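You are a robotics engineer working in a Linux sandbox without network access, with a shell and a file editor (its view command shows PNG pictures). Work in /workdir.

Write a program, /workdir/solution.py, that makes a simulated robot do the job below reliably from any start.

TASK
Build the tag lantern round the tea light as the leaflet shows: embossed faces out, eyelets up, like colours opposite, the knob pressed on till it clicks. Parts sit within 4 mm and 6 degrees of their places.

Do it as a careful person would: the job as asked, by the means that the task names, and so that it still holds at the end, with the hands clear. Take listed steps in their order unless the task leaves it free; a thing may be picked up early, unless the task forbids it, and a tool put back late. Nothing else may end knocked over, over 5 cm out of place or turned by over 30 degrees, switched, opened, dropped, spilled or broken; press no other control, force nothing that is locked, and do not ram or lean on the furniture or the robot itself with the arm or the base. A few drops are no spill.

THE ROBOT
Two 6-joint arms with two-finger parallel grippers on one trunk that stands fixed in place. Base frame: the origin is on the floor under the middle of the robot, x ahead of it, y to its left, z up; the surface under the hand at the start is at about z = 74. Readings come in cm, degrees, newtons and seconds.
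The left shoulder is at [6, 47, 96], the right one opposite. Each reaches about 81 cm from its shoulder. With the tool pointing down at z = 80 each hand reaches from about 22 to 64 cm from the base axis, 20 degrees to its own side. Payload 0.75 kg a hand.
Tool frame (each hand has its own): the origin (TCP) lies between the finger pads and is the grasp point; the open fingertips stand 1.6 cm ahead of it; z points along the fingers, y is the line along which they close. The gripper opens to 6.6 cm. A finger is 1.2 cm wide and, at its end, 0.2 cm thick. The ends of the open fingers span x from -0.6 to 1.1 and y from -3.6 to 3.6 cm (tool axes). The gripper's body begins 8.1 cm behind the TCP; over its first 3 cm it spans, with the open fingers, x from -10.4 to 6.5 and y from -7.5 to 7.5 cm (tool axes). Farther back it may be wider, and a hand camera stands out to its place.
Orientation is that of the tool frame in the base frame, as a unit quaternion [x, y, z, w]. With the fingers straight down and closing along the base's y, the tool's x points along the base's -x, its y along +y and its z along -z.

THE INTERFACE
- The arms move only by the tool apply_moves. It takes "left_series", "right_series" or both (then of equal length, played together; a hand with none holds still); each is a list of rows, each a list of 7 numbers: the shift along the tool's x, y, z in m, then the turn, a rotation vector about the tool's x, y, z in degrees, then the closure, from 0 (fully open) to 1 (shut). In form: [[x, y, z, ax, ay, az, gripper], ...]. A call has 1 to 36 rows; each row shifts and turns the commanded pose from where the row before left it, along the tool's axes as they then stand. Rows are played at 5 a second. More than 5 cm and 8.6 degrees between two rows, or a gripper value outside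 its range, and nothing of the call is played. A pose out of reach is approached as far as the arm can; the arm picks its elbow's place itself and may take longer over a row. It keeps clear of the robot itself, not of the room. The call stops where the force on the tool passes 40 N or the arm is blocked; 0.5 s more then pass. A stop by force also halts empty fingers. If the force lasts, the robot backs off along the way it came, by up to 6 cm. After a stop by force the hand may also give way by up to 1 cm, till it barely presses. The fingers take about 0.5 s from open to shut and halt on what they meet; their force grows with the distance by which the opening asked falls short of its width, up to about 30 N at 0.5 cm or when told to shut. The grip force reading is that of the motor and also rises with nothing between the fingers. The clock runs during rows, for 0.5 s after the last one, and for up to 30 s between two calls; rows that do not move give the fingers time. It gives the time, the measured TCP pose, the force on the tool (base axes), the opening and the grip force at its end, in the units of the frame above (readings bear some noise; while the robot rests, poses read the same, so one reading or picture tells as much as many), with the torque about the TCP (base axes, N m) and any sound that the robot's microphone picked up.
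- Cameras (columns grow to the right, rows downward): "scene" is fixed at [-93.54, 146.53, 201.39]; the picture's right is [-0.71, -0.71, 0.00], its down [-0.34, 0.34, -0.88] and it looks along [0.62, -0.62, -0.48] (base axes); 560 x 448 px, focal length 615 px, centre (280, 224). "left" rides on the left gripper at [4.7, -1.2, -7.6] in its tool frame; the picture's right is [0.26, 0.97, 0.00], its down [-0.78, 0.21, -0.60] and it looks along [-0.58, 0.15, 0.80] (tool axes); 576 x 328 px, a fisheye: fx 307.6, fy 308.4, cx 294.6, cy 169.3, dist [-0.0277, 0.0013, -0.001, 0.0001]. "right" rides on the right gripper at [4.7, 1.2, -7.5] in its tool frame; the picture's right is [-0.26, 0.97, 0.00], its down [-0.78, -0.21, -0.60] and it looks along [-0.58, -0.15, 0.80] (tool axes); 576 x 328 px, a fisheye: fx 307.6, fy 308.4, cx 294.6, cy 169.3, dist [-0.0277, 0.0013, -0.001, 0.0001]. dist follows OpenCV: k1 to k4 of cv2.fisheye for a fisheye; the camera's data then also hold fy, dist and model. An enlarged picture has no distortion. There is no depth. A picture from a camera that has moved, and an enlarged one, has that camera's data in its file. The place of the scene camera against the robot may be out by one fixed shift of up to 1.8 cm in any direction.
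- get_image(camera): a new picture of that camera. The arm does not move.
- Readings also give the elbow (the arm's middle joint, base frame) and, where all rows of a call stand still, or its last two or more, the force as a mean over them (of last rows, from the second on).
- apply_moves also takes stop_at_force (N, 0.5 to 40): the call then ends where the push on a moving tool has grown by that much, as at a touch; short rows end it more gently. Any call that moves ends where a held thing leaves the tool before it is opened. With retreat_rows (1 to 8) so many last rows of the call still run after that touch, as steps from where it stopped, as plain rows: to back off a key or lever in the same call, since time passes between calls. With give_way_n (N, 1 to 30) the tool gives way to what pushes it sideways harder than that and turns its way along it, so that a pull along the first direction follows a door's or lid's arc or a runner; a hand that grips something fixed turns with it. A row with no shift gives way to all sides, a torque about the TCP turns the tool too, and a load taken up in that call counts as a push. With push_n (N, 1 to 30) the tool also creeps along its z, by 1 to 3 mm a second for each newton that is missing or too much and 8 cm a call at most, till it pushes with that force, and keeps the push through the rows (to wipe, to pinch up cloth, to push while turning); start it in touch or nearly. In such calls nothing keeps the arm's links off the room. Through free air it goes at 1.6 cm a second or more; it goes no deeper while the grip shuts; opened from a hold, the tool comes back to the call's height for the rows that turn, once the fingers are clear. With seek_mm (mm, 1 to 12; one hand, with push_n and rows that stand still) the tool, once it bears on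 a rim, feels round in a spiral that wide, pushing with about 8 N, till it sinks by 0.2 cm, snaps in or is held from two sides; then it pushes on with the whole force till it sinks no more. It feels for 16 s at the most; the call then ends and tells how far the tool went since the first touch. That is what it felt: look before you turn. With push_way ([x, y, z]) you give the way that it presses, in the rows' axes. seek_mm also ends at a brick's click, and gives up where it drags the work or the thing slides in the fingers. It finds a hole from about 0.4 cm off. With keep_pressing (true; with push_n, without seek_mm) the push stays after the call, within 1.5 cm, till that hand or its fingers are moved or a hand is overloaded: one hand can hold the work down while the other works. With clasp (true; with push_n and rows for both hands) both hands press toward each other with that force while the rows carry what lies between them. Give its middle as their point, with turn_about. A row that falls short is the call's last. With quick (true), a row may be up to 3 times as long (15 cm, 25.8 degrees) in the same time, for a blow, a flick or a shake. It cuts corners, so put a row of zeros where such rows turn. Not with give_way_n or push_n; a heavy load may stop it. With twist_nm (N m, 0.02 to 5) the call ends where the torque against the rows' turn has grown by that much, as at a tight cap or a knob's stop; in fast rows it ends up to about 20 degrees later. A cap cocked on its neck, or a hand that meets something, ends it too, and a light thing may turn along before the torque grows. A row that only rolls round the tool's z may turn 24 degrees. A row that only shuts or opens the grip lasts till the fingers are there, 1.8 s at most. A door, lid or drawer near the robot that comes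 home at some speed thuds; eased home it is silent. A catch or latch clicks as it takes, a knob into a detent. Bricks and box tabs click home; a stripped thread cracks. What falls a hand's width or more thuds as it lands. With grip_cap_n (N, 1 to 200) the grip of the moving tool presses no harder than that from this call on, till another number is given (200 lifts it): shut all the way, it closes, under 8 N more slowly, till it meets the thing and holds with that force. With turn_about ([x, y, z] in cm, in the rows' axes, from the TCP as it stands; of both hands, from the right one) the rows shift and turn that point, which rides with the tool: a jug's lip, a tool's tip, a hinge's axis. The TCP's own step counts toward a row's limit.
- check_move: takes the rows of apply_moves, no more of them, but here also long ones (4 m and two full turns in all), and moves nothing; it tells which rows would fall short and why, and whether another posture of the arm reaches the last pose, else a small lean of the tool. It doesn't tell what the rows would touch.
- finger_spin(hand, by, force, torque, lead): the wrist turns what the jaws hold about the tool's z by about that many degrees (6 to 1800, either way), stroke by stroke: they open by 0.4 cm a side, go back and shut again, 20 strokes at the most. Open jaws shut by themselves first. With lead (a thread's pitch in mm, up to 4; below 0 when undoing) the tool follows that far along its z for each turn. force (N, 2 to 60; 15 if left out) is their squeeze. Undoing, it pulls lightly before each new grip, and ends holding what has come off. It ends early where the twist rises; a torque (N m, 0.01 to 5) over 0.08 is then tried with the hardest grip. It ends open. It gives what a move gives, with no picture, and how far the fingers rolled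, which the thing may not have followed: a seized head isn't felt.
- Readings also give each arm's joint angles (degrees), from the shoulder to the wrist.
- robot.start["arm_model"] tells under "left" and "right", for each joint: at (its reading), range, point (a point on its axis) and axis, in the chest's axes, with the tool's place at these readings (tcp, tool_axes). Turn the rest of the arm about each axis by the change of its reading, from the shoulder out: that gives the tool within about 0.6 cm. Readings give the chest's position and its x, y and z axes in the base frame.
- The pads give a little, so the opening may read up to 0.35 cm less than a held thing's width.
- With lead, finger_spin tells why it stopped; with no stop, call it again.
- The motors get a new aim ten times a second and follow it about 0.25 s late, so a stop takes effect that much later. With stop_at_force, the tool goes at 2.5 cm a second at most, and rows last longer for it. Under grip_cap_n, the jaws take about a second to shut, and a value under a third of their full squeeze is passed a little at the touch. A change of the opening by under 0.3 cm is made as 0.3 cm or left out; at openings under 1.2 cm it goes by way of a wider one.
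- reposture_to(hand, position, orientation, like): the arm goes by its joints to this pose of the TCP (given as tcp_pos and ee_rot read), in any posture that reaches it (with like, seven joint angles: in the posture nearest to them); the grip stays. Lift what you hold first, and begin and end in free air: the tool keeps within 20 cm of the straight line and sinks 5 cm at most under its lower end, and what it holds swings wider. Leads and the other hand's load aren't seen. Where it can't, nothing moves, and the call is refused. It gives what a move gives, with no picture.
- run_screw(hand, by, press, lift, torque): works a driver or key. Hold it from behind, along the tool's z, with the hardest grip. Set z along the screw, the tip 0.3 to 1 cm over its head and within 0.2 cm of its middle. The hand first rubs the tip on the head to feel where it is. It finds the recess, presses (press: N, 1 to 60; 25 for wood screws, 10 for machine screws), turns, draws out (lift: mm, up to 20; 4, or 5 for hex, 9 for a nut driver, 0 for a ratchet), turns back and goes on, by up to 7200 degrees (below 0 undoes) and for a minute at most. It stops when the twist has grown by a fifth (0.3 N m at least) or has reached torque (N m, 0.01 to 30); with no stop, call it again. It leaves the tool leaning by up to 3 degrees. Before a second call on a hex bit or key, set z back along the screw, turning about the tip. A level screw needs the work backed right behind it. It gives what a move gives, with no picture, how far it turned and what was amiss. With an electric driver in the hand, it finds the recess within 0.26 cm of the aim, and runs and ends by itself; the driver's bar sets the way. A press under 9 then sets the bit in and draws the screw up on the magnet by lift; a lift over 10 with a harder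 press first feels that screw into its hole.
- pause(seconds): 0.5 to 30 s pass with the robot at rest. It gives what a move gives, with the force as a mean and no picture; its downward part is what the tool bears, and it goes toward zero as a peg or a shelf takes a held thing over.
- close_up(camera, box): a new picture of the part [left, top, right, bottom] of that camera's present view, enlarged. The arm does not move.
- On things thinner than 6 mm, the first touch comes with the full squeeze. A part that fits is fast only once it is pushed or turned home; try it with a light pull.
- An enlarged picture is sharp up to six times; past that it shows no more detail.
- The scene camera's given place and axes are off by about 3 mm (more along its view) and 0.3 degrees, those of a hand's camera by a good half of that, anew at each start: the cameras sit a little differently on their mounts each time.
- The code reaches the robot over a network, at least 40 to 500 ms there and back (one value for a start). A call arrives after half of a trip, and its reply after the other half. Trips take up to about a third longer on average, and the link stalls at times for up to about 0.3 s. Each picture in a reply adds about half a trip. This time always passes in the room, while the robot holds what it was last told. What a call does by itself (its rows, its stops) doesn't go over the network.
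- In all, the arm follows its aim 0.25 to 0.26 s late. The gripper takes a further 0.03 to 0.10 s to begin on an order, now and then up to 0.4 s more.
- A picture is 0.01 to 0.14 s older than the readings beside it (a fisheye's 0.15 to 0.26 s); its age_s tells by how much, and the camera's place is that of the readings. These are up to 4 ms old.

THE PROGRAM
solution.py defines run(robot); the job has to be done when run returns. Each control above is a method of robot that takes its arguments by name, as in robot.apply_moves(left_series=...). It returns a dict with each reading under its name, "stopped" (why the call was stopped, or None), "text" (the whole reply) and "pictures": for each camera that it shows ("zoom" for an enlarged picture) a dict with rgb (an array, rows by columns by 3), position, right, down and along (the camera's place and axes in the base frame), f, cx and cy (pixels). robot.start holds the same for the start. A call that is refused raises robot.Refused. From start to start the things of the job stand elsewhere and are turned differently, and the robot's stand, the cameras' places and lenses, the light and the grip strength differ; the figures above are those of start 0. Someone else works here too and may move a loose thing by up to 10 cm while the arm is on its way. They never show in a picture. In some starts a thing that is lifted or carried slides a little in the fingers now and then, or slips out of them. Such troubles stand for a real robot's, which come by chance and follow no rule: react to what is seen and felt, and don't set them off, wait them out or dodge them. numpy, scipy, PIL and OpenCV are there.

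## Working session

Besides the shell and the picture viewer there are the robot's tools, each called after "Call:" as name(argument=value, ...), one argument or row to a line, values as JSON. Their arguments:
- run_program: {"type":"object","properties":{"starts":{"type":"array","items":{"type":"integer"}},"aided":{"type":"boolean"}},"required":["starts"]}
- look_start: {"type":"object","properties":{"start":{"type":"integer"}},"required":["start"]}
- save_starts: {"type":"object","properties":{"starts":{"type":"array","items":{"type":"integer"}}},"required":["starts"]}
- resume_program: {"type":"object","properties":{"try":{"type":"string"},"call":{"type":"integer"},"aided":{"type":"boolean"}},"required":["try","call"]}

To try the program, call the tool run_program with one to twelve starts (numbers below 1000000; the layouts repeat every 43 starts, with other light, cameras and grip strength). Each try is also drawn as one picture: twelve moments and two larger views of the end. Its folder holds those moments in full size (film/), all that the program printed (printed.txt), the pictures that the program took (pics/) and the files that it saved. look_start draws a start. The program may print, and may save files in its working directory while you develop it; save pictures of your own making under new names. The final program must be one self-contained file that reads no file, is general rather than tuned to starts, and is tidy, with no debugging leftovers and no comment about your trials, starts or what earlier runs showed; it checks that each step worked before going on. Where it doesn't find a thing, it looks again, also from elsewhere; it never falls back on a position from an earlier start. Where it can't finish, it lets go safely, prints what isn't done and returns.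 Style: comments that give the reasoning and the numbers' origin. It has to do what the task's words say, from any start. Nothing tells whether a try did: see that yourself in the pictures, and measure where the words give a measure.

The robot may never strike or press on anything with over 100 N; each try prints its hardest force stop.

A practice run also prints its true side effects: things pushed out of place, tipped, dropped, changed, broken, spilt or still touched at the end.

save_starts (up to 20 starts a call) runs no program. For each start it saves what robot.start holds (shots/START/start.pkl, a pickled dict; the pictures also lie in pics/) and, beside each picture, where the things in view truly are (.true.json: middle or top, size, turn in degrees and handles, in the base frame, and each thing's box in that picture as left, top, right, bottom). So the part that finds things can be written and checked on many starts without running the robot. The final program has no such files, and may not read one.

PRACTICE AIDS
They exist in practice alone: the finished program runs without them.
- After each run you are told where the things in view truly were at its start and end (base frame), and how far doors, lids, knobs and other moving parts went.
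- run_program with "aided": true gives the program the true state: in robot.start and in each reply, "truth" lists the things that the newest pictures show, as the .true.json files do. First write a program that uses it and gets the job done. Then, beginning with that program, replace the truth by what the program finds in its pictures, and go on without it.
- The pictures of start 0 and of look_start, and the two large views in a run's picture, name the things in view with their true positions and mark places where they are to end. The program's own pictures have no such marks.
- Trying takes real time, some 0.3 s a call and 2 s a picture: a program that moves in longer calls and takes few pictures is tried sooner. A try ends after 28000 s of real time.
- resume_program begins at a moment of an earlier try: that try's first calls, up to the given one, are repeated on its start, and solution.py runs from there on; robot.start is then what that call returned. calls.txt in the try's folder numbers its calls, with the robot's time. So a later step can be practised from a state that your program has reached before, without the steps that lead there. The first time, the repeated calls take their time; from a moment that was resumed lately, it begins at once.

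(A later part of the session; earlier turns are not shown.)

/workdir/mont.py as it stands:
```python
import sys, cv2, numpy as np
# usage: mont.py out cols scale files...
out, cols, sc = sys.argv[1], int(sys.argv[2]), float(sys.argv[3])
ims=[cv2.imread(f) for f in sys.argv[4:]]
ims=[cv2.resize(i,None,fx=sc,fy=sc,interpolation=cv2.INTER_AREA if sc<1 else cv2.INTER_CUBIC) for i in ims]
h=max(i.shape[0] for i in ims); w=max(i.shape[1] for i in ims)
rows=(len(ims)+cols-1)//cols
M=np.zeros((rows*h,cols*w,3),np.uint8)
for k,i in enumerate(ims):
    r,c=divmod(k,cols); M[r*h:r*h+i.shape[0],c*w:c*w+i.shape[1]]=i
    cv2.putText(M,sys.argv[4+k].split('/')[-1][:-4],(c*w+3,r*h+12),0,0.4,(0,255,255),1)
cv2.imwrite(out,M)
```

```bash
cd /workdir && awk '/DROP frame/{p=1} p' runs/059_start624/log.txt | grep -v examine | cut -c1-260 | head -40
```

```text
 697  822s #### DROP frame 0.77 [31.66 -7.53 91.85]
 697  822s !! travel the frame has slipped out of the fingers
 697  822s !! RECOVER frame Slipped('the frame has slipped out of the fingers') ['keep_trying:235', '<lambda>:223', 'place:260', 'insert:373', 'travel:114', 'follow:236', 'play:16']
 697  822s == checkpoint rec697
 697  822s    support [0. 0.]
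 701  825s   touchy line miss [-0.29  0.03 -0.13  0.32  0.3  -0.23] F [0.1, -1.9, -2.8]
 706  832s inspect True [  0.94 520.  ] frame at [35.21 -6.91 88.52] yaw 10 tilt 0.1 | err [0.31 0.19 0.02] yaw -0 true tilt 0
 706  832s #### ON LANTERN frame at [35.21 -6.91 88.52] yaw 10 tilt 0.1 | err [0.31 0.19 0.02] yaw -0 true tilt 0
 706  832s plan left frame pick lean 15 toward -80 x [-0.17  0.95 -0.26] seat lean 15 toward -81 x [-0.15  0.95 -0.26] [34.34 -7.37 87.2 ] tilt 0 q [ 63.  45.  51.   7.  70. -20.] [ 63.  45.  52.   7.  69. -20.]
 713  837s   at grip [  0.94 470.  ] frame at [35.15 -6.96 88.5 ] yaw 10 tilt 0.1 | err [ 0.25  0.14 -0.  ] yaw -0 true tilt 0
 714  838s   settled [-0.09  0.35  0.18] mm
 715  838s took [  0.43 472.  ] open 2.18 F [2.4, -5.7, 3.8] frame at [35.15 -7.16 88.55] yaw 10 tilt 0.4 | err [0.25 0.14 0.05] yaw -0 true tilt 1
 716  840s   touchy line miss [ 0.07  0.19 -0.54  0.9   0.13  0.21] F [-1.0, 2.5, -3.4]
 722  851s   side 0.75 foot at [34.62 -7.28 75.1 ] yaw 10 tilt 0.0 | err [ 0.02  0.02 -0.  ] yaw -0 true tilt 0
 724  855s   measure rel [-0.49 -0.06  0.97] [-0.  -0.3 -0.9] own/side 0.92/372 0.93/342 sup [0.79, 0.82, 0.83, 0.78, 0.92, 0.92] pads [-0.02  0.01 -0.  ] [-0.1 -0.  -0. ] tops [[-0.0, -0.03], [-0.03, -0.01], [0.0, 0.05], [-0.01, -0.02]]
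 726  857s   touchy line miss [-0.03 -0.06 -0.05  0.16 -0.16 -0.15] F [-0.9, 2.6, 0.9]
 728  861s   side 0.76 foot at [34.61 -7.35 75.1 ] yaw 10 tilt 0.0 | err [ 0.01 -0.05 -0.  ] yaw -0 true tilt 0
 730  865s   measure rel [-0.03  0.    0.25] [ 0.  -0.1 -0.1] own/side 0.92/372 0.84/476 sup [0.91, 0.81, 0.85, 0.8, 0.91, 0.88] pads [-0.02  0.03 -0.  ] [0.1 0.  0. ] tops [[-0.01, -0.03], [-0.02, 0.0], [0.01, 0.06], [-0.02, 0.01]]
 739  871s   lined up [[0.6, 0.5], [0.6, 0.6], [0.5, 0.6], [0.5, 0.5]] rel [0.07 0.02 0.35] [-0.1 -0.3 -0.1]
 740  872s   dipped rel [ 0.    0.21 -0.6 ] [ 1.  -0.  -0.1] F [-3.8, 8.3, 0.0]
 741  873s   touchy line miss [ 0.01 -0.06  0.18 -0.04  0.06 -0.03] F [5.5, -10.4, 0.6]
 745  876s   side 0.81 foot at [34.6  -7.41 75.1 ] yaw 10 tilt 0.0 | err [-0.   -0.11 -0.  ] yaw -0 true tilt 0
 747  880s confirm True [ 0.01 -0.02  0.01] [-0.1 -0.  -0. ] [   0.87 1040.  ] frame at [34.61 -7.42 87.71] yaw 10 tilt 0.1 | err [ 0.01 -0.02  0.01] yaw -0 true tilt 0
 747  881s == checkpoint 11
 747  881s plan right roof pick lean 0 toward 73 x [-1.    0.02 -0.  ] seat lean 0 toward -160 x [-0.99 -0.17  0.  ] [34.6  -7.41 88.2 ] tilt 0 q [ 25.  12. 131.   1.  38.  24.] [53. 29. 75.  1. 77. 42.]
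 754  889s   at grip [  0.91 520.  ] roof at [ 33.1  -33.87  77.34] yaw 89 tilt 0.1 | err [ 0.4   0.03 -0.06] yaw -0 true tilt 0
 761  893s   settled [0.06 0.31 0.22] mm
 762  893s took [  0.8 520. ] open 2.91 F [0.5, -1.6, -0.3] roof at [ 33.12 -33.85  77.36] yaw 89 tilt 0.3 | err [ 0.42  0.05 -0.04] yaw -0 true tilt 0
 763  894s   touchy line miss [-0.1  -0.11 -0.18 -0.42  0.18  0.04] F [-0.5, -0.9, -5.4]
 765  899s #### DROP roof 0.46 [36.23 -9.54 99.92]
 765  899s !! travel the roof has slipped out of the fingers
 765  899s !! RECOVER roof Slipped('the roof has slipped out of the fingers') ['keep_trying:235', '<lambda>:223', 'place:260', 'insert:373', 'travel:114', 'follow:236', 'play:16']
 765  899s == checkpoint rec765
 765  899s    support [0. 0.]
 769  902s   touchy line miss [-0.08  0.18 -0.16 -0.48  0.3  -0.06] F [-6.9, -8.2, -4.7]
 772  905s inspect False [  0.29 260.  ] roof at [34.17 -9.2  90.04] yaw -5 tilt 14.1 | err [-3.03  5.   11.04] yaw -2 true tilt 80
 775  907s inspect False [  0.18 260.  ] roof at [36.68 -8.41 90.83] yaw 7 tilt 16.8 | err [-0.52  5.79 11.83] yaw 10 true tilt 80
 778  909s inspect False [  0.1 260. ] roof at [36.48 -5.5  89.54] yaw 83 tilt 7.7 | err [-0.72  8.7  10.54] yaw -4 true tilt 80
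 781  912s inspect False [  0.17 260.  ] roof at [32.12 -5.63 90.12] yaw 8 tilt 13.9 | err [-5.08  8.57 11.12] yaw 11 true tilt 80
 784  915s inspect False [  0.31 260.  ] roof at [34.2  -8.72 89.11] yaw 11 tilt 3.8 | err [-3.    5.48 10.11] yaw 14 true tilt 80
```

```bash
cd /workdir && awk '$1>=858' runs/059_start624/log.txt | grep -v "examine\|touchy\|settled" | cut -c1-250 | head -48; python mont.py j.png 3 0.75 runs/059_start624/film/09* runs/059_start624/film/10* runs/059_start624/film/11*; ls runs/059_start624/v0[89]* | tail -30 | xargs -n1 basename | tr '\n' ' '
```

```text
 861 1077s inspect True [  0.91 520.  ] roof at [ 37.46 -13.96  78.99] yaw 116 tilt 79.4 | err [ 0.26  0.24 -0.01] yaw 29 true tilt 80
 861 1077s #### FOUND roof at [ 37.46 -13.96  78.99] yaw 116 tilt 79.4 | err [ 0.26  0.24 -0.01] yaw 29 true tilt 80
 861 1077s plan right roof pick lean 40 toward 80 x [-0.03  0.78  0.63] seat lean 40 toward 10 x [-0.76 -0.13 -0.64] [34.6  -7.41 88.2 ] tilt 0 q [ 32.  24. 123.  82.  30.  48.] [ 67.  16. 104. -47.  48.  86.]
 868 1086s   at grip [  0.79 520.  ] roof at [ 37.48 -13.98  78.94] yaw 116 tilt 79.3 | err [ 0.28  0.22 -0.06] yaw 29 true tilt 80
 869 1087s took [  0.27 520.  ] open 2.91 F [-2.3, -3.0, 3.4] roof at [ 37.71 -13.98  78.91] yaw 116 tilt 79.4 | err [ 0.31  0.22 -0.09] yaw 28 true tilt 80
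 872 1096s #### DROP roof 0.56 [ 34.23  -8.25 100.95]
 872 1096s !! travel the roof has slipped out of the fingers
 872 1096s !! RECOVER roof Slipped('the roof has slipped out of the fingers') ['keep_trying:235', '<lambda>:223', 'place:260', 'insert:373', 'travel:114', 'follow:236', 'play:16']
 872 1096s == checkpoint rec872
 872 1096s    support [0. 0.]
 881 1105s inspect True [  0.89 520.  ] roof at [34.05 -8.37 91.18] yaw 83 tilt 6.0 | err [ 0.15  0.03 -0.22] yaw 0 true tilt 6
 881 1105s #### ON LANTERN roof at [34.05 -8.37 91.18] yaw 83 tilt 6.0 | err [ 0.15  0.03 -0.22] yaw 0 true tilt 6
 881 1105s plan right roof pick lean 6 toward -82 x [-0.11 -0.99  0.1 ] seat lean 0 toward -160 x [-0.99 -0.17  0.  ] [34.6  -7.41 88.2 ] tilt 0 q [ 55.  30.  71.  -3.  85. -29.] [53. 29. 75.  1. 77. 42.]
 888 1111s   at grip [  0.88 520.  ] roof at [34.06 -8.37 91.17] yaw 83 tilt 6.1 | err [ 0.16  0.03 -0.23] yaw 0 true tilt 6
 889 1112s took [  0.42 520.  ] open 2.91 F [6.1, 8.2, 0.4] roof at [34.01 -8.36 91.13] yaw 83 tilt 5.8 | err [ 0.21  0.14 -0.27] yaw 0 true tilt 6
 890 1114s !! RECOVER roof Slipped('the roof has slipped out of the fingers') ['keep_trying:235', '<lambda>:223', 'place:259', 'lift:202', 'line:271', 'follow:236', 'play:17', 'play:214']
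 890 1114s == checkpoint rec890
 890 1114s    support [  0.03 520.  ]
 900 1123s inspect True [  0.81 520.  ] roof at [33.94 -8.57 91.2 ] yaw -6 tilt 6.3 | err [ 0.14  0.03 -0.2 ] yaw 1 true tilt 6
 900 1123s #### ON LANTERN roof at [33.94 -8.57 91.2 ] yaw -6 tilt 6.3 | err [ 0.14  0.03 -0.2 ] yaw 1 true tilt 6
 900 1123s plan right roof pick lean 6 toward -79 x [-0.11 -0.99  0.1 ] seat lean 0 toward -160 x [-0.99 -0.17  0.  ] [34.6  -7.41 88.2 ] tilt 0 q [ 56.  29.  72.  -3.  84. -29.] [53. 29. 75.  1. 77. 42.]
 907 1128s   at grip [  0.89 520.  ] roof at [33.97 -8.55 91.17] yaw -6 tilt 6.2 | err [ 0.17  0.05 -0.23] yaw 1 true tilt 6
 908 1129s took [  0.48 520.  ] open 2.91 F [1.2, 1.2, 0.1] roof at [33.96 -8.64 91.21] yaw -7 tilt 6.4 | err [ 0.16 -0.04 -0.19] yaw 0 true tilt 6
 915 1141s   side 0.61 foot at [34.75 -7.45 75.1 ] yaw 8 tilt 0.0 | err [ 0.25 -0.15 -0.  ] yaw -2 true tilt 0
 917 1145s   measure rel [-0.41  0.03  0.84] [0.8 0.2 2.3] own/side 0.88/520 0.48/504 sup [0.0, 0.98, 0.0, 0.47, 0.46, 0.55, 0.69] pads [-0.12  0.01 -0.01] [ 0.  -0.2 -0.2] tops []
 920 1150s   side 0.59 foot at [34.73 -7.39 75.1 ] yaw 8 tilt 0.0 | err [ 0.23 -0.09 -0.  ] yaw -2 true tilt 0
 922 1153s   measure rel [0.04 0.1  0.41] [ 3.4  4.3 -1.2] own/side 0.91/520 0.49/520 sup [0.0, 0.94, 0.0, 0.44, 0.47, 0.56, 0.7] pads [-0.12  0.01 -0.01] [ 0.  -0.2 -0.2] tops []
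 934 1167s   side 0.60 foot at [34.71 -7.26 75.1 ] yaw 8 tilt 0.0 | err [ 0.21  0.04 -0.  ] yaw -2 true tilt 0
 936 1171s   measure rel [-0.19  0.18  0.22] [0.6 1.2 0.3] own/side 0.94/520 0.53/520 sup [0.0, 0.88, 0.0, 0.44, 0.54, 0.59, 0.74] pads [-0.14  0.01 -0.  ] [ 0.2  0.4 -0.2] tops []
 939 1175s   side 0.59 foot at [34.72 -7.28 75.1 ] yaw 8 tilt 0.0 | err [ 0.22  0.02 -0.  ] yaw -2 true tilt 0
 941 1180s   measure rel [-0.27  0.29  0.67] [ 3.7  3.9 -0.8] own/side 0.90/520 0.62/520 sup [0.0, 0.9, 0.0, 0.48, 0.53, 0.57, 0.76] pads [-0.13  0.01 -0.02] [-0.1  0.3 -0.3] tops []
 947 1194s   side 0.74 foot at [34.55 -6.85 75.1 ] yaw 9 tilt 0.0 | err [ 0.05  0.45 -0.  ] yaw -1 true tilt 0
 949 1197s   measure rel [0.9  0.02 0.87] [-0.3  3.7 -0.5] own/side 0.93/520 0.89/520 sup [0.0, 0.1, 0.96, 1.0, 0.85, 0.61, 0.91] pads [-0.14  0.01 -0.  ] [ 0.3  0.8 -0.2] tops []
 952 1201s   side 0.87 foot at [34.5  -6.73 75.1 ] yaw 9 tilt 0.0 | err [-0.    0.57 -0.  ] yaw -1 true tilt 0
 954 1203s   measure rel [-0.33  0.01  0.52] [4.5 4.6 0.7] own/side 0.93/520 0.81/520 sup [0.64, 0.0, 0.9, 1.0, 0.89, 0.79, 0.87] pads [-0.14  0.01 -0.01] [ 0.4  0.8 -0.1] tops []
 960 1214s   side 0.74 foot at [34.59 -6.5  75.1 ] yaw 9 tilt 0.0 | err [ 0.09  0.8  -0.  ] yaw -1 true tilt 0
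 962 1219s   measure rel [-0.26  0.07 -0.31] [-0.7  4.7 -1.2] own/side 0.96/520 0.89/520 sup [0.2, 0.0, 0.65, 0.8, 0.82, 0.92, 0.93] pads [-0.14 -0.    0.58] [-0.8  3.3  0. ] tops []
 965 1225s   side 0.76 foot at [34.58 -6.61 75.1 ] yaw 9 tilt 0.0 | err [ 0.08  0.69 -0.  ] yaw -1 true tilt 0
 967 1228s   measure rel [-0.24  0.31  0.45] [ 3.5  3.3 -0.6] own/side 0.96/520 0.86/520 sup [0.0, 0.0, 0.64, 0.81, 0.91, 0.84, 0.91] pads [-0.14 -0.    0.58] [-0.8  3.3 -0. ] tops []
 974 1239s   side 0.79 foot at [34.59 -6.67 75.1 ] yaw 9 tilt 0.0 | err [ 0.09  0.63 -0.  ] yaw -1 true tilt 0
 976 1242s confirm True [-0.03 -0.01  0.05] [-0.2 -0.5  1. ] [   0.83 1040.  ] roof at [34.75 -6.74 89.82] yaw -79 tilt 0.8 | err [ 0.25 -0.14 -0.58] yaw -0 true tilt 6
 976 1242s == checkpoint 12
 990 1261s inspect True [  0.21 114.  ] knob at [ 51.71 -37.59  75.97] yaw -4 tilt 5.8 | err [0.51 0.31 0.07] yaw -42 true tilt 0
 990 1261s #### FOUND knob at [ 51.71 -37.59  75.97] yaw -4 tilt 5.8 | err [0.51 0.31 0.07] yaw -42 true tilt 0
 990 1261s plan right knob pick lean 6 toward -158 x [-0.82  0.56  0.06] seat lean 0 toward -104 x [-0.99 -0.17  0.  ] [34.76 -6.77 92.89] tilt 0 q [11. 41. 84.  0. 62. 45.] [54. 29. 70.  1. 82. 42.]
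 997 1266s   at grip [ 0.7 63. ] knob at [ 51.61 -37.63  75.96] yaw -4 tilt 3.0 | err [0.41 0.27 0.06] yaw -42 true tilt 0
1003 1269s took [ 0.1 62. ] open 1.85 F [3.9, 0.7, 0.2] knob at [ 51.6  -37.57  75.88] yaw -4 tilt 3.0 | err [ 0.4   0.23 -0.12] yaw -43 true tilt 0
1010 1281s   side 0.61 foot at [34.64 -6.79 75.1 ] yaw 10 tilt 0.0 | err [ 0.14  0.51 -0.  ] yaw -0 true tilt 0
v0841_157_over.jpg v0844_158_ex_roof.jpg v0844_159_in_roof.jpg v0847_160_ex_roof.jpg v0847_161_in_roof.jpg v0856_162_over.jpg v0859_163_ex_roof.jpg v0861_164_in_roof.jpg v0868_165_take.jpg v0872_166_lost.jpg v0879_167_ex_roof.jpg v0881_168_in_roof.jpg v0888_169_take.jpg v0890_170_lost.jpg v0898_171_ex_roof.jpg v0900_172_in_roof.jpg v0907_173_take.jpg v0917_174_m_roof.jpg v0922_175_m_roof.jpg v0936_176_m_roof.jpg v0941_177_m_roof.jpg v0949_178_m_roof.jpg v0954_179_m_roof.jpg v0962_180_m_roof.jpg v0967_181_m_roof.jpg v0976_182_c_roof.jpg v0985_183_over.jpg v0988_184_ex_knob.jpg v0990_185_in_knob.jpg v0997_186_take.jpg 
```

View /workdir/j.png

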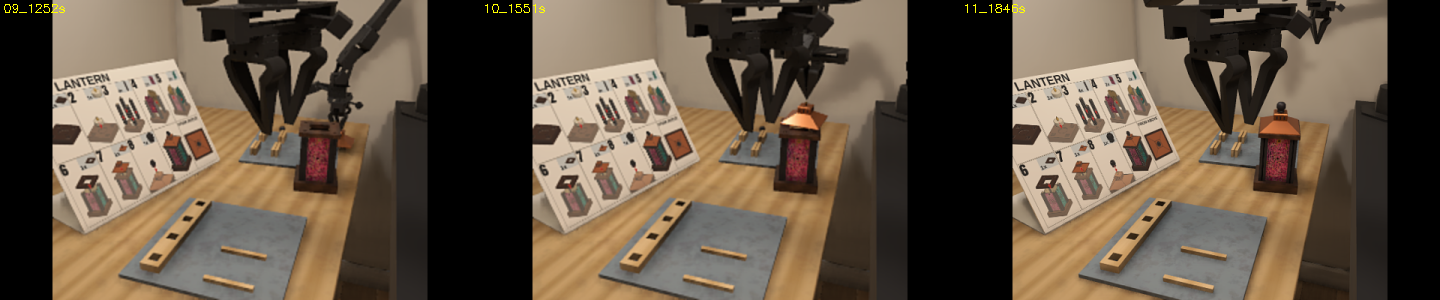

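```bash
cd /workdir && for p in "tea light" frame roof post tag knob; do echo "$p: $(grep -l "the $p has slipped" runs/0[0-5]*/printed.txt | grep -v 059_ | sed 's/runs.//; s/.printed.txt//' | tr '\n' ' ')"; done; ls -d runs/0[345]* | wc -l; awk '/DROP tea/{p=1} p' runs/059_start620/log.txt | grep -v "touchy\|settled\|checkpoint\|inspect False" | cut -c1-210 | head -60
```

```text
tea light: 
frame: 036_start29 039_start93 042_start268 051_start431 053_start38 056_start613 056_start616 056_start618 
roof: 036_start29 036_start88 037_start109 045_start315 051_start458 054_start594 054_start601 056_start594 056_start616 
post: 
tag: 
knob: 
229
  87  114s #### DROP tea light 0.20 [57.22 30.49 94.94]
  87  114s !! travel the tea light has slipped out of the fingers
  87  114s !! RECOVER tea light Slipped('the tea light has slipped out of the fingers') ['keep_trying:235', '<lambda>:223', 'place:260', 'insert:373', 'travel:114', 'follow:236', 'play:16']
  87  114s    support [0. 0.]
 103  129s   examine tea light 15 [ 36. -17.] share 0.15
 106  133s   examine tea light 15 [47. 12.] share 0.23
 109  135s   examine tea light 15 [51.5 33. ] share 0.18
 121  149s   examine tea light 15 [ 54.  -14.5] share 0.59
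 125  156s   examine tea light 15 [ 54.  -14.5] share 0.30
 128  160s   examine tea light 15 [ 50. -15.] share 0.16
 131  163s   examine tea light 15 [ 44.  -16.5] share 0.18
 143  176s   examine tea light 15 [ 54.  -15.5] share 0.36
 146  180s   examine tea light 15 [ 55.5 -26.5] share 0.28
 149  183s   examine tea light 15 [ 56.5 -37.5] share 0.34
 161  198s   examine tea light 45 [62. 53.] share 0.88
 164  205s inspect True [  0.79 140.  ] tea light at [61.78 55.34 76.66] yaw -9 tilt 44.7 | err [-0.02  1.44  1.36] yaw 42 true tilt 135
 164  205s #### FOUND tea light at [61.78 55.34 76.66] yaw -9 tilt 44.7 | err [-0.02  1.44  1.36] yaw 42 true tilt 135
 164  205s plan NONE tea light
 164  205s plan NONE tea light
 164  205s plan NONE tea light
 164  205s plan NONE tea light
 164  205s plan NONE tea light
 164  205s plan NONE tea light
 164  205s plan NONE tea light
 164  205s plan NONE tea light
 164  205s plan NONE tea light
 164  205s plan NONE tea light
 164  205s plan NONE tea light
 164  205s plan NONE tea light
 164  205s plan NONE tea light
 164  205s plan NONE tea light
 164  205s plan NONE tea light
 164  206s plan NONE tea light
 164  206s plan left tea light pick lean 45 toward 89 x [-0.03 -0.7  -0.71] seat lean 50 toward -90 x [ 0.    0.64 -0.77] [48.69 44.16 75.22] tilt 40 q [  7.  61.  56. -45.  75. 112.] [ -17.   44.   96.   54.  
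 172  215s   at grip [  0.57 144.  ] tea light at [61.78 55.42 76.54] yaw -9 tilt 46.6 | err [-0.02  1.52  1.24] yaw 42 true tilt 135
 178  217s took [  0.1 144. ] open 3.64 F [4.4, -0.1, 0.2] tea light at [61.66 55.37 76.47] yaw -8 tilt 46.7 | err [-0.04  1.57  1.07] yaw 42 true tilt 135
 183  230s !! travel the tea light has slipped out of the fingers
 183  230s !! RECOVER tea light Slipped('the tea light has slipped out of the fingers') ['keep_trying:235', '<lambda>:223', 'place:252', 'make_way:281', 'lay_anew:268', 'set_down:302', 'travel:114', 'follow:236
 183  230s    support [0. 0.]
 202  249s   examine tea light 15 [ 50.5 -15. ] share 0.28
 205  251s   examine tea light 15 [ 42.5 -16.5] share 0.17
 209  256s   examine tea light 15 [51.5 42.5] share 0.27
 221  268s   examine tea light 15 [51.5 42. ] share 0.27
 224  273s   examine tea light 15 [ 54.  -14.5] share 0.20
 227  276s   examine tea light 15 [46.5 12. ] share 0.21
 239  289s   examine tea light 15 [ 54.  -15.5] share 0.36
 242  292s   examine tea light 15 [ 55.5 -26.5] share 0.34
 245  295s   examine tea light 15 [ 56.5 -37.5] share 0.31
 257  309s   examine tea light 45 [51.5 42. ] share 0.51
 261  320s   examine tea light 45 [51.5 42. ] share 0.62
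 266  332s   examine tea light 45 [48.5 20. ] share 0.27
 269  336s   examine tea light 45 [51.  32.5] share 0.48
 273  345s   examine tea light 45 [51.  32.5] share 0.58
 287  366s   examine tea light 45 [ 54. -15.] share 0.60
 291  376s   examine tea light 45 [ 54. -15.] share 0.62
 296  388s   examine tea light 45 [ 50.5 -39. ] share 0.54
 300  397s   examine tea light 45 [ 50.5 -39. ] share 0.54
 306  410s   examine tea light 45 [35. 21.] share 0.59
 310  420s   examine tea light 45 [35. 21.] share 0.54
 324  439s   examine tea light 15 [51.5 42. ] share 0.29
```

```bash
cd /workdir && cat src/p15_colours.py; ls runs/059_start620/v0[1-4]*tealight* | xargs -n1 basename | tr '\n' ' '
```

```text
# ======================================================================================
# Colours. Each test takes pixels (R, G, B) and tells from 0 to 1 how well they fit.
# ======================================================================================

def ramp(value, none, full):
    return np.clip((value - none) / (full - none), 0, 1)


def white_balance(rgb, gain):
    """The gains that bring the lit table top to the colour for which these tests are made; in a picture
    with little of it, the gains so far. Whatever a camera's cast, the table is the yellowest large area."""
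    pixels = rgb.reshape(-1, 3)[::7] + 1.0
    tints, enough = pixels[:, 1:] / pixels[:, :1], int(0.15 * len(pixels))
    may_be = (pixels[:, 0] > 60) & (tints[:, 0] > 0.6) & (tints[:, 1] < 0.9)  # neither dark, copper nor grey
    yellowest = np.argsort(np.where(may_be, tints[:, 1], np.inf))[:enough]
    wood = pixels[may_be & (np.abs(tints - np.median(tints[yellowest], axis=0)) < 0.14).all(1)]
    if len(wood) < enough:
        return gain
    low, high = np.percentile(wood[:, 0], [50, 90])
    return np.array([187, 146, 96]) / np.median(wood[(wood[:, 0] >= low) & (wood[:, 0] <= high)], axis=0)


def is_black(rgb):
    return ramp(rgb.max(-1), 95, 60)


def is_walnut(rgb):
    return ramp(rgb[..., 0], 170, 140) * ramp(rgb[..., 0] - rgb[..., 2], -4, 4)


def is_pink(rgb):
    red = rgb[..., 0] + 8
    return ramp(rgb[..., 1] / red, 0.66, 0.54) * ramp((rgb[..., 2] - rgb[..., 1]) / red, -0.10, -0.02)


def is_teal(rgb):
    return ramp((rgb[..., 1] - rgb[..., 0]) / (rgb[..., 1] + 12), 0.04, 0.2)


def is_copper(rgb):
    red = rgb[..., 0] + 4
    return np.maximum(ramp(rgb[..., 1] / red, 0.64, 0.54) * ramp((rgb[..., 1] - rgb[..., 2]) / red, 0.02, 0.08),
                      0.7 * ramp(red, 215, 245))


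def is_white(rgb):
    """In the shade, white takes on the table's brown."""
    return (0.35 + 0.65 * ramp(rgb[..., 2] / (rgb[..., 0] + 4), 0.55, 0.68)) * ramp(rgb[..., 1], 50, 80)


def is_card(rgb):
    red = rgb[..., 0] + 4
    return (ramp(rgb[..., 1] / red, 0.55, 0.65) * ramp(rgb[..., 1] / red, 0.98, 0.9)
            * ramp(rgb[..., 2] / red, 0.82, 0.72) * ramp(red, 45, 75))


# The tests above only tell an edge's inside from its outside. These must pick a part out of the whole table.

def is_dark_wood(rgb):
    red = rgb[..., 0] + 2
    return ramp(red, 160, 135) * ramp(red, 30, 45) * ramp(np.abs(rgb[..., 1] / red - 0.77), 0.19, 0.12)


def is_red_copper(rgb):
    red = rgb[..., 0] + 2
    return ramp(rgb[..., 1] / red, 0.64, 0.56) * ramp((rgb[..., 1] - rgb[..., 2]) / red, 0.06, 0.12)


def is_pale(rgb):
    """Whatever the light's tint, white has much more blue in it than the table (96) or the boards."""
    return ramp(rgb[..., 2], 100, 220)


def is_jet(rgb):
    return ramp(rgb.max(-1), 80, 52)
v0103_021_ex_tealight.jpg v0103_022_in_tealight.jpg v0106_023_ex_tealight.jpg v0106_024_in_tealight.jpg v0109_025_ex_tealight.jpg v0109_026_in_tealight.jpg v0121_028_ex_tealight.jpg v0125_029_ex_tealight.jpg v0125_030_in_tealight.jpg v0128_031_ex_tealight.jpg v0128_032_in_tealight.jpg v0131_033_ex_tealight.jpg v0131_034_in_tealight.jpg v0143_036_ex_tealight.jpg v0143_037_in_tealight.jpg v0146_038_ex_tealight.jpg v0146_039_in_tealight.jpg v0149_040_ex_tealight.jpg v0149_041_in_tealight.jpg v0161_043_ex_tealight.jpg v0164_044_in_tealight.jpg v0202_048_ex_tealight.jpg v0202_049_in_tealight.jpg v0205_050_ex_tealight.jpg v0205_051_in_tealight.jpg v0209_052_ex_tealight.jpg v0209_053_in_tealight.jpg v0221_055_ex_tealight.jpg v0221_056_in_tealight.jpg v0224_057_ex_tealight.jpg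 v0224_058_in_tealight.jpg v0227_059_ex_tealight.jpg v0227_060_in_tealight.jpg v0239_062_ex_tealight.jpg v0239_063_in_tealight.jpg v0242_064_ex_tealight.jpg v0242_065_in_tealight.jpg v0245_066_ex_tealight.jpg v0245_067_in_tealight.jpg v0257_069_ex_tealight.jpg v0261_070_ex_tealight.jpg v0263_071_in_tealight.jpg v0266_072_ex_tealight.jpg v0266_073_in_tealight.jpg v0269_074_ex_tealight.jpg v0273_075_ex_tealight.jpg v0275_076_in_tealight.jpg v0287_078_ex_tealight.jpg v0291_079_ex_tealight.jpg v0293_080_in_tealight.jpg v0296_081_ex_tealight.jpg v0300_082_ex_tealight.jpg v0302_083_in_tealight.jpg v0306_084_ex_tealight.jpg v0310_085_ex_tealight.jpg v0312_086_in_tealight.jpg v0324_088_ex_tealight.jpg v0324_089_in_tealight.jpg v0327_090_ex_tealight.jpg v0327_091_in_tealight.jpg v0330_092_ex_tealight.jpg v0332_093_in_tealight.jpg v0346_096_ex_tealight.jpg v0346_097_in_tealight.jpg v0349_098_ex_tealight.jpg v0349_099_in_tealight.jpg v0352_100_ex_tealight.jpg v0352_101_in_tealight.jpg v0364_103_ex_tealight.jpg v0364_104_in_tealight.jpg v0367_105_ex_tealight.jpg v0371_106_ex_tealight.jpg v0371_107_in_tealight.jpg v0374_108_ex_tealight.jpg v0374_109_in_tealight.jpg v0386_111_ex_tealight.jpg v0386_112_in_tealight.jpg v0389_113_ex_tealight.jpg v0389_114_in_tealight.jpg v0392_115_ex_tealight.jpg v0392_116_in_tealight.jpg v0404_118_ex_tealight.jpg v0408_119_ex_tealight.jpg v0410_120_in_tealight.jpg v0430_122_ex_tealight.jpg v0432_123_in_tealight.jpg v0450_125_m_tealight.jpg v0455_126_m_tealight.jpg v0499_131_m_tealight.jpg 
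```

```bash
cd /workdir && grep -h "inspect True.*tea" runs/059_start62[0467]/log.txt | cut -c1-150; python - <<'EOF'
import glob,cv2,numpy as np,re
fs=[]
for s,ns in ((620,(164,263,332,410)),(621,(210,)),(626,(167,408)),(627,(456,959,1291,1696,1972))):
    for n in ns:
        fs+=glob.glob(f'runs/059_start{s}/v{n:04d}_*_in_tealight.jpg')[:1]
ims=[cv2.resize(cv2.imread(f),(640,320)) for f in fs]
for i,f in zip(ims,fs): cv2.putText(i,f[14:23],(30,14),0,.5,(0,255,255),1)
while len(ims)%3: ims.append(ims[0]*0)
cv2.imwrite('j.png',np.vstack([np.hstack(ims[k:k+3]) for k in range(0,len(ims),3)]))
EOF
```

```text
  56   77s inspect True [  0.21 143.  ] tea light at [58.52 35.51 76.3 ] yaw -3 tilt 17.9 | err [ 0.12  0.21 -0.  ] yaw -32 true tilt 18
 164  205s inspect True [  0.79 140.  ] tea light at [61.78 55.34 76.66] yaw -9 tilt 44.7 | err [-0.02  1.44  1.36] yaw 42 true tilt 135
 332  451s inspect True [ 0.1 51. ] tea light at [55.86 10.04 76.64] yaw 4 tilt 45.4 | err [  4.66 -29.76   0.74] yaw 10 true tilt 88
 410  537s inspect True [  0.36 142.  ] tea light at [51.47 41.83 75.89] yaw -8 tilt 91.7 | err [ 0.27  2.03 -0.01] yaw -2 true tilt 88
 432  561s inspect True [  0.79 140.  ] tea light at [49.58 44.06 76.64] yaw -0 tilt 44.5 | err [0.58 1.36 1.34] yaw -21 true tilt 135
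  57   77s inspect True [  0.34 143.  ] tea light at [45.53 13.5  76.62] yaw 0 tilt 0.5 | err [0.23 0.   0.02] yaw 29 true tilt 0
 207  253s inspect True [  0.56 140.  ] tea light at [40.77  3.85 76.15] yaw -20 tilt 89.9 | err [-0.03  0.25  0.25] yaw 0 true tilt 90
 231  280s inspect True [  0.35 142.  ] tea light at [39.83 18.93 76.63] yaw 2 tilt 0.6 | err [0.23 0.03 0.03] yaw -14 true tilt 0
  58   81s inspect True [  0.23 142.  ] tea light at [44.2  10.83 76.55] yaw -3 tilt 0.4 | err [-0.   -0.37 -0.05] yaw -35 true tilt 0
 167  208s inspect True [  0.66 142.  ] tea light at [43.04  2.01 75.95] yaw 11 tilt 88.7 | err [-0.56  1.71  0.05] yaw 0 true tilt 90
 190  237s inspect True [  0.19 140.  ] tea light at [48.43 15.89 77.35] yaw -1 tilt 43.9 | err [1.23 0.19 1.25] yaw -4 true tilt 135
 331  453s inspect True [  0.17 142.  ] tea light at [47.56 36.22 76.62] yaw -0 tilt 45.0 | err [ 0.16 -1.38  1.32] yaw 16 true tilt 135
 408  545s inspect True [  0.86 140.  ] tea light at [46.95 15.77 78.18] yaw -1 tilt 0.6 | err [-0.05 -0.13  1.58] yaw -22 true tilt 180
  56   77s inspect True [  0.22 140.  ] tea light at [33.41 21.54 76.37] yaw -7 tilt 21.3 | err [-0.09  0.54 -0.03] yaw -9 true tilt 24
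 456  685s inspect True [  0.12 101.  ] tea light at [ 56.63 -14.16  74.86] yaw 2 tilt 94.0 | err [ 19.13 -15.86  -1.04] yaw -7 true tilt 88
 959 1487s inspect True [  0.56 140.  ] tea light at [ 35.6  -13.41  76.39] yaw 1 tilt 126.9 | err [ -1.9  -15.11   0.49] yaw -8 true tilt 88
1291 1951s inspect True [  0.54 141.  ] tea light at [37.93  2.42 75.91] yaw -79 tilt 89.5 | err [0.43 0.72 0.01] yaw 2 true tilt 88
1696 2536s inspect True [ 0.06 74.  ] tea light at [57.8  18.94 75.68] yaw -120 tilt 120.2 | err [20.3  17.24 -0.22] yaw -39 true tilt 88
1972 2896s inspect True [  0.52 143.  ] tea light at [37.85  2.39 75.91] yaw -79 tilt 89.7 | err [0.35 0.69 0.01] yaw 2 true tilt 88
1996 2924s inspect True [  0.3 144. ] tea light at [39.92 17.28 76.6 ] yaw 2 tilt 0.7 | err [ 0.02  0.68 -0.  ] yaw 20 true tilt 0
```

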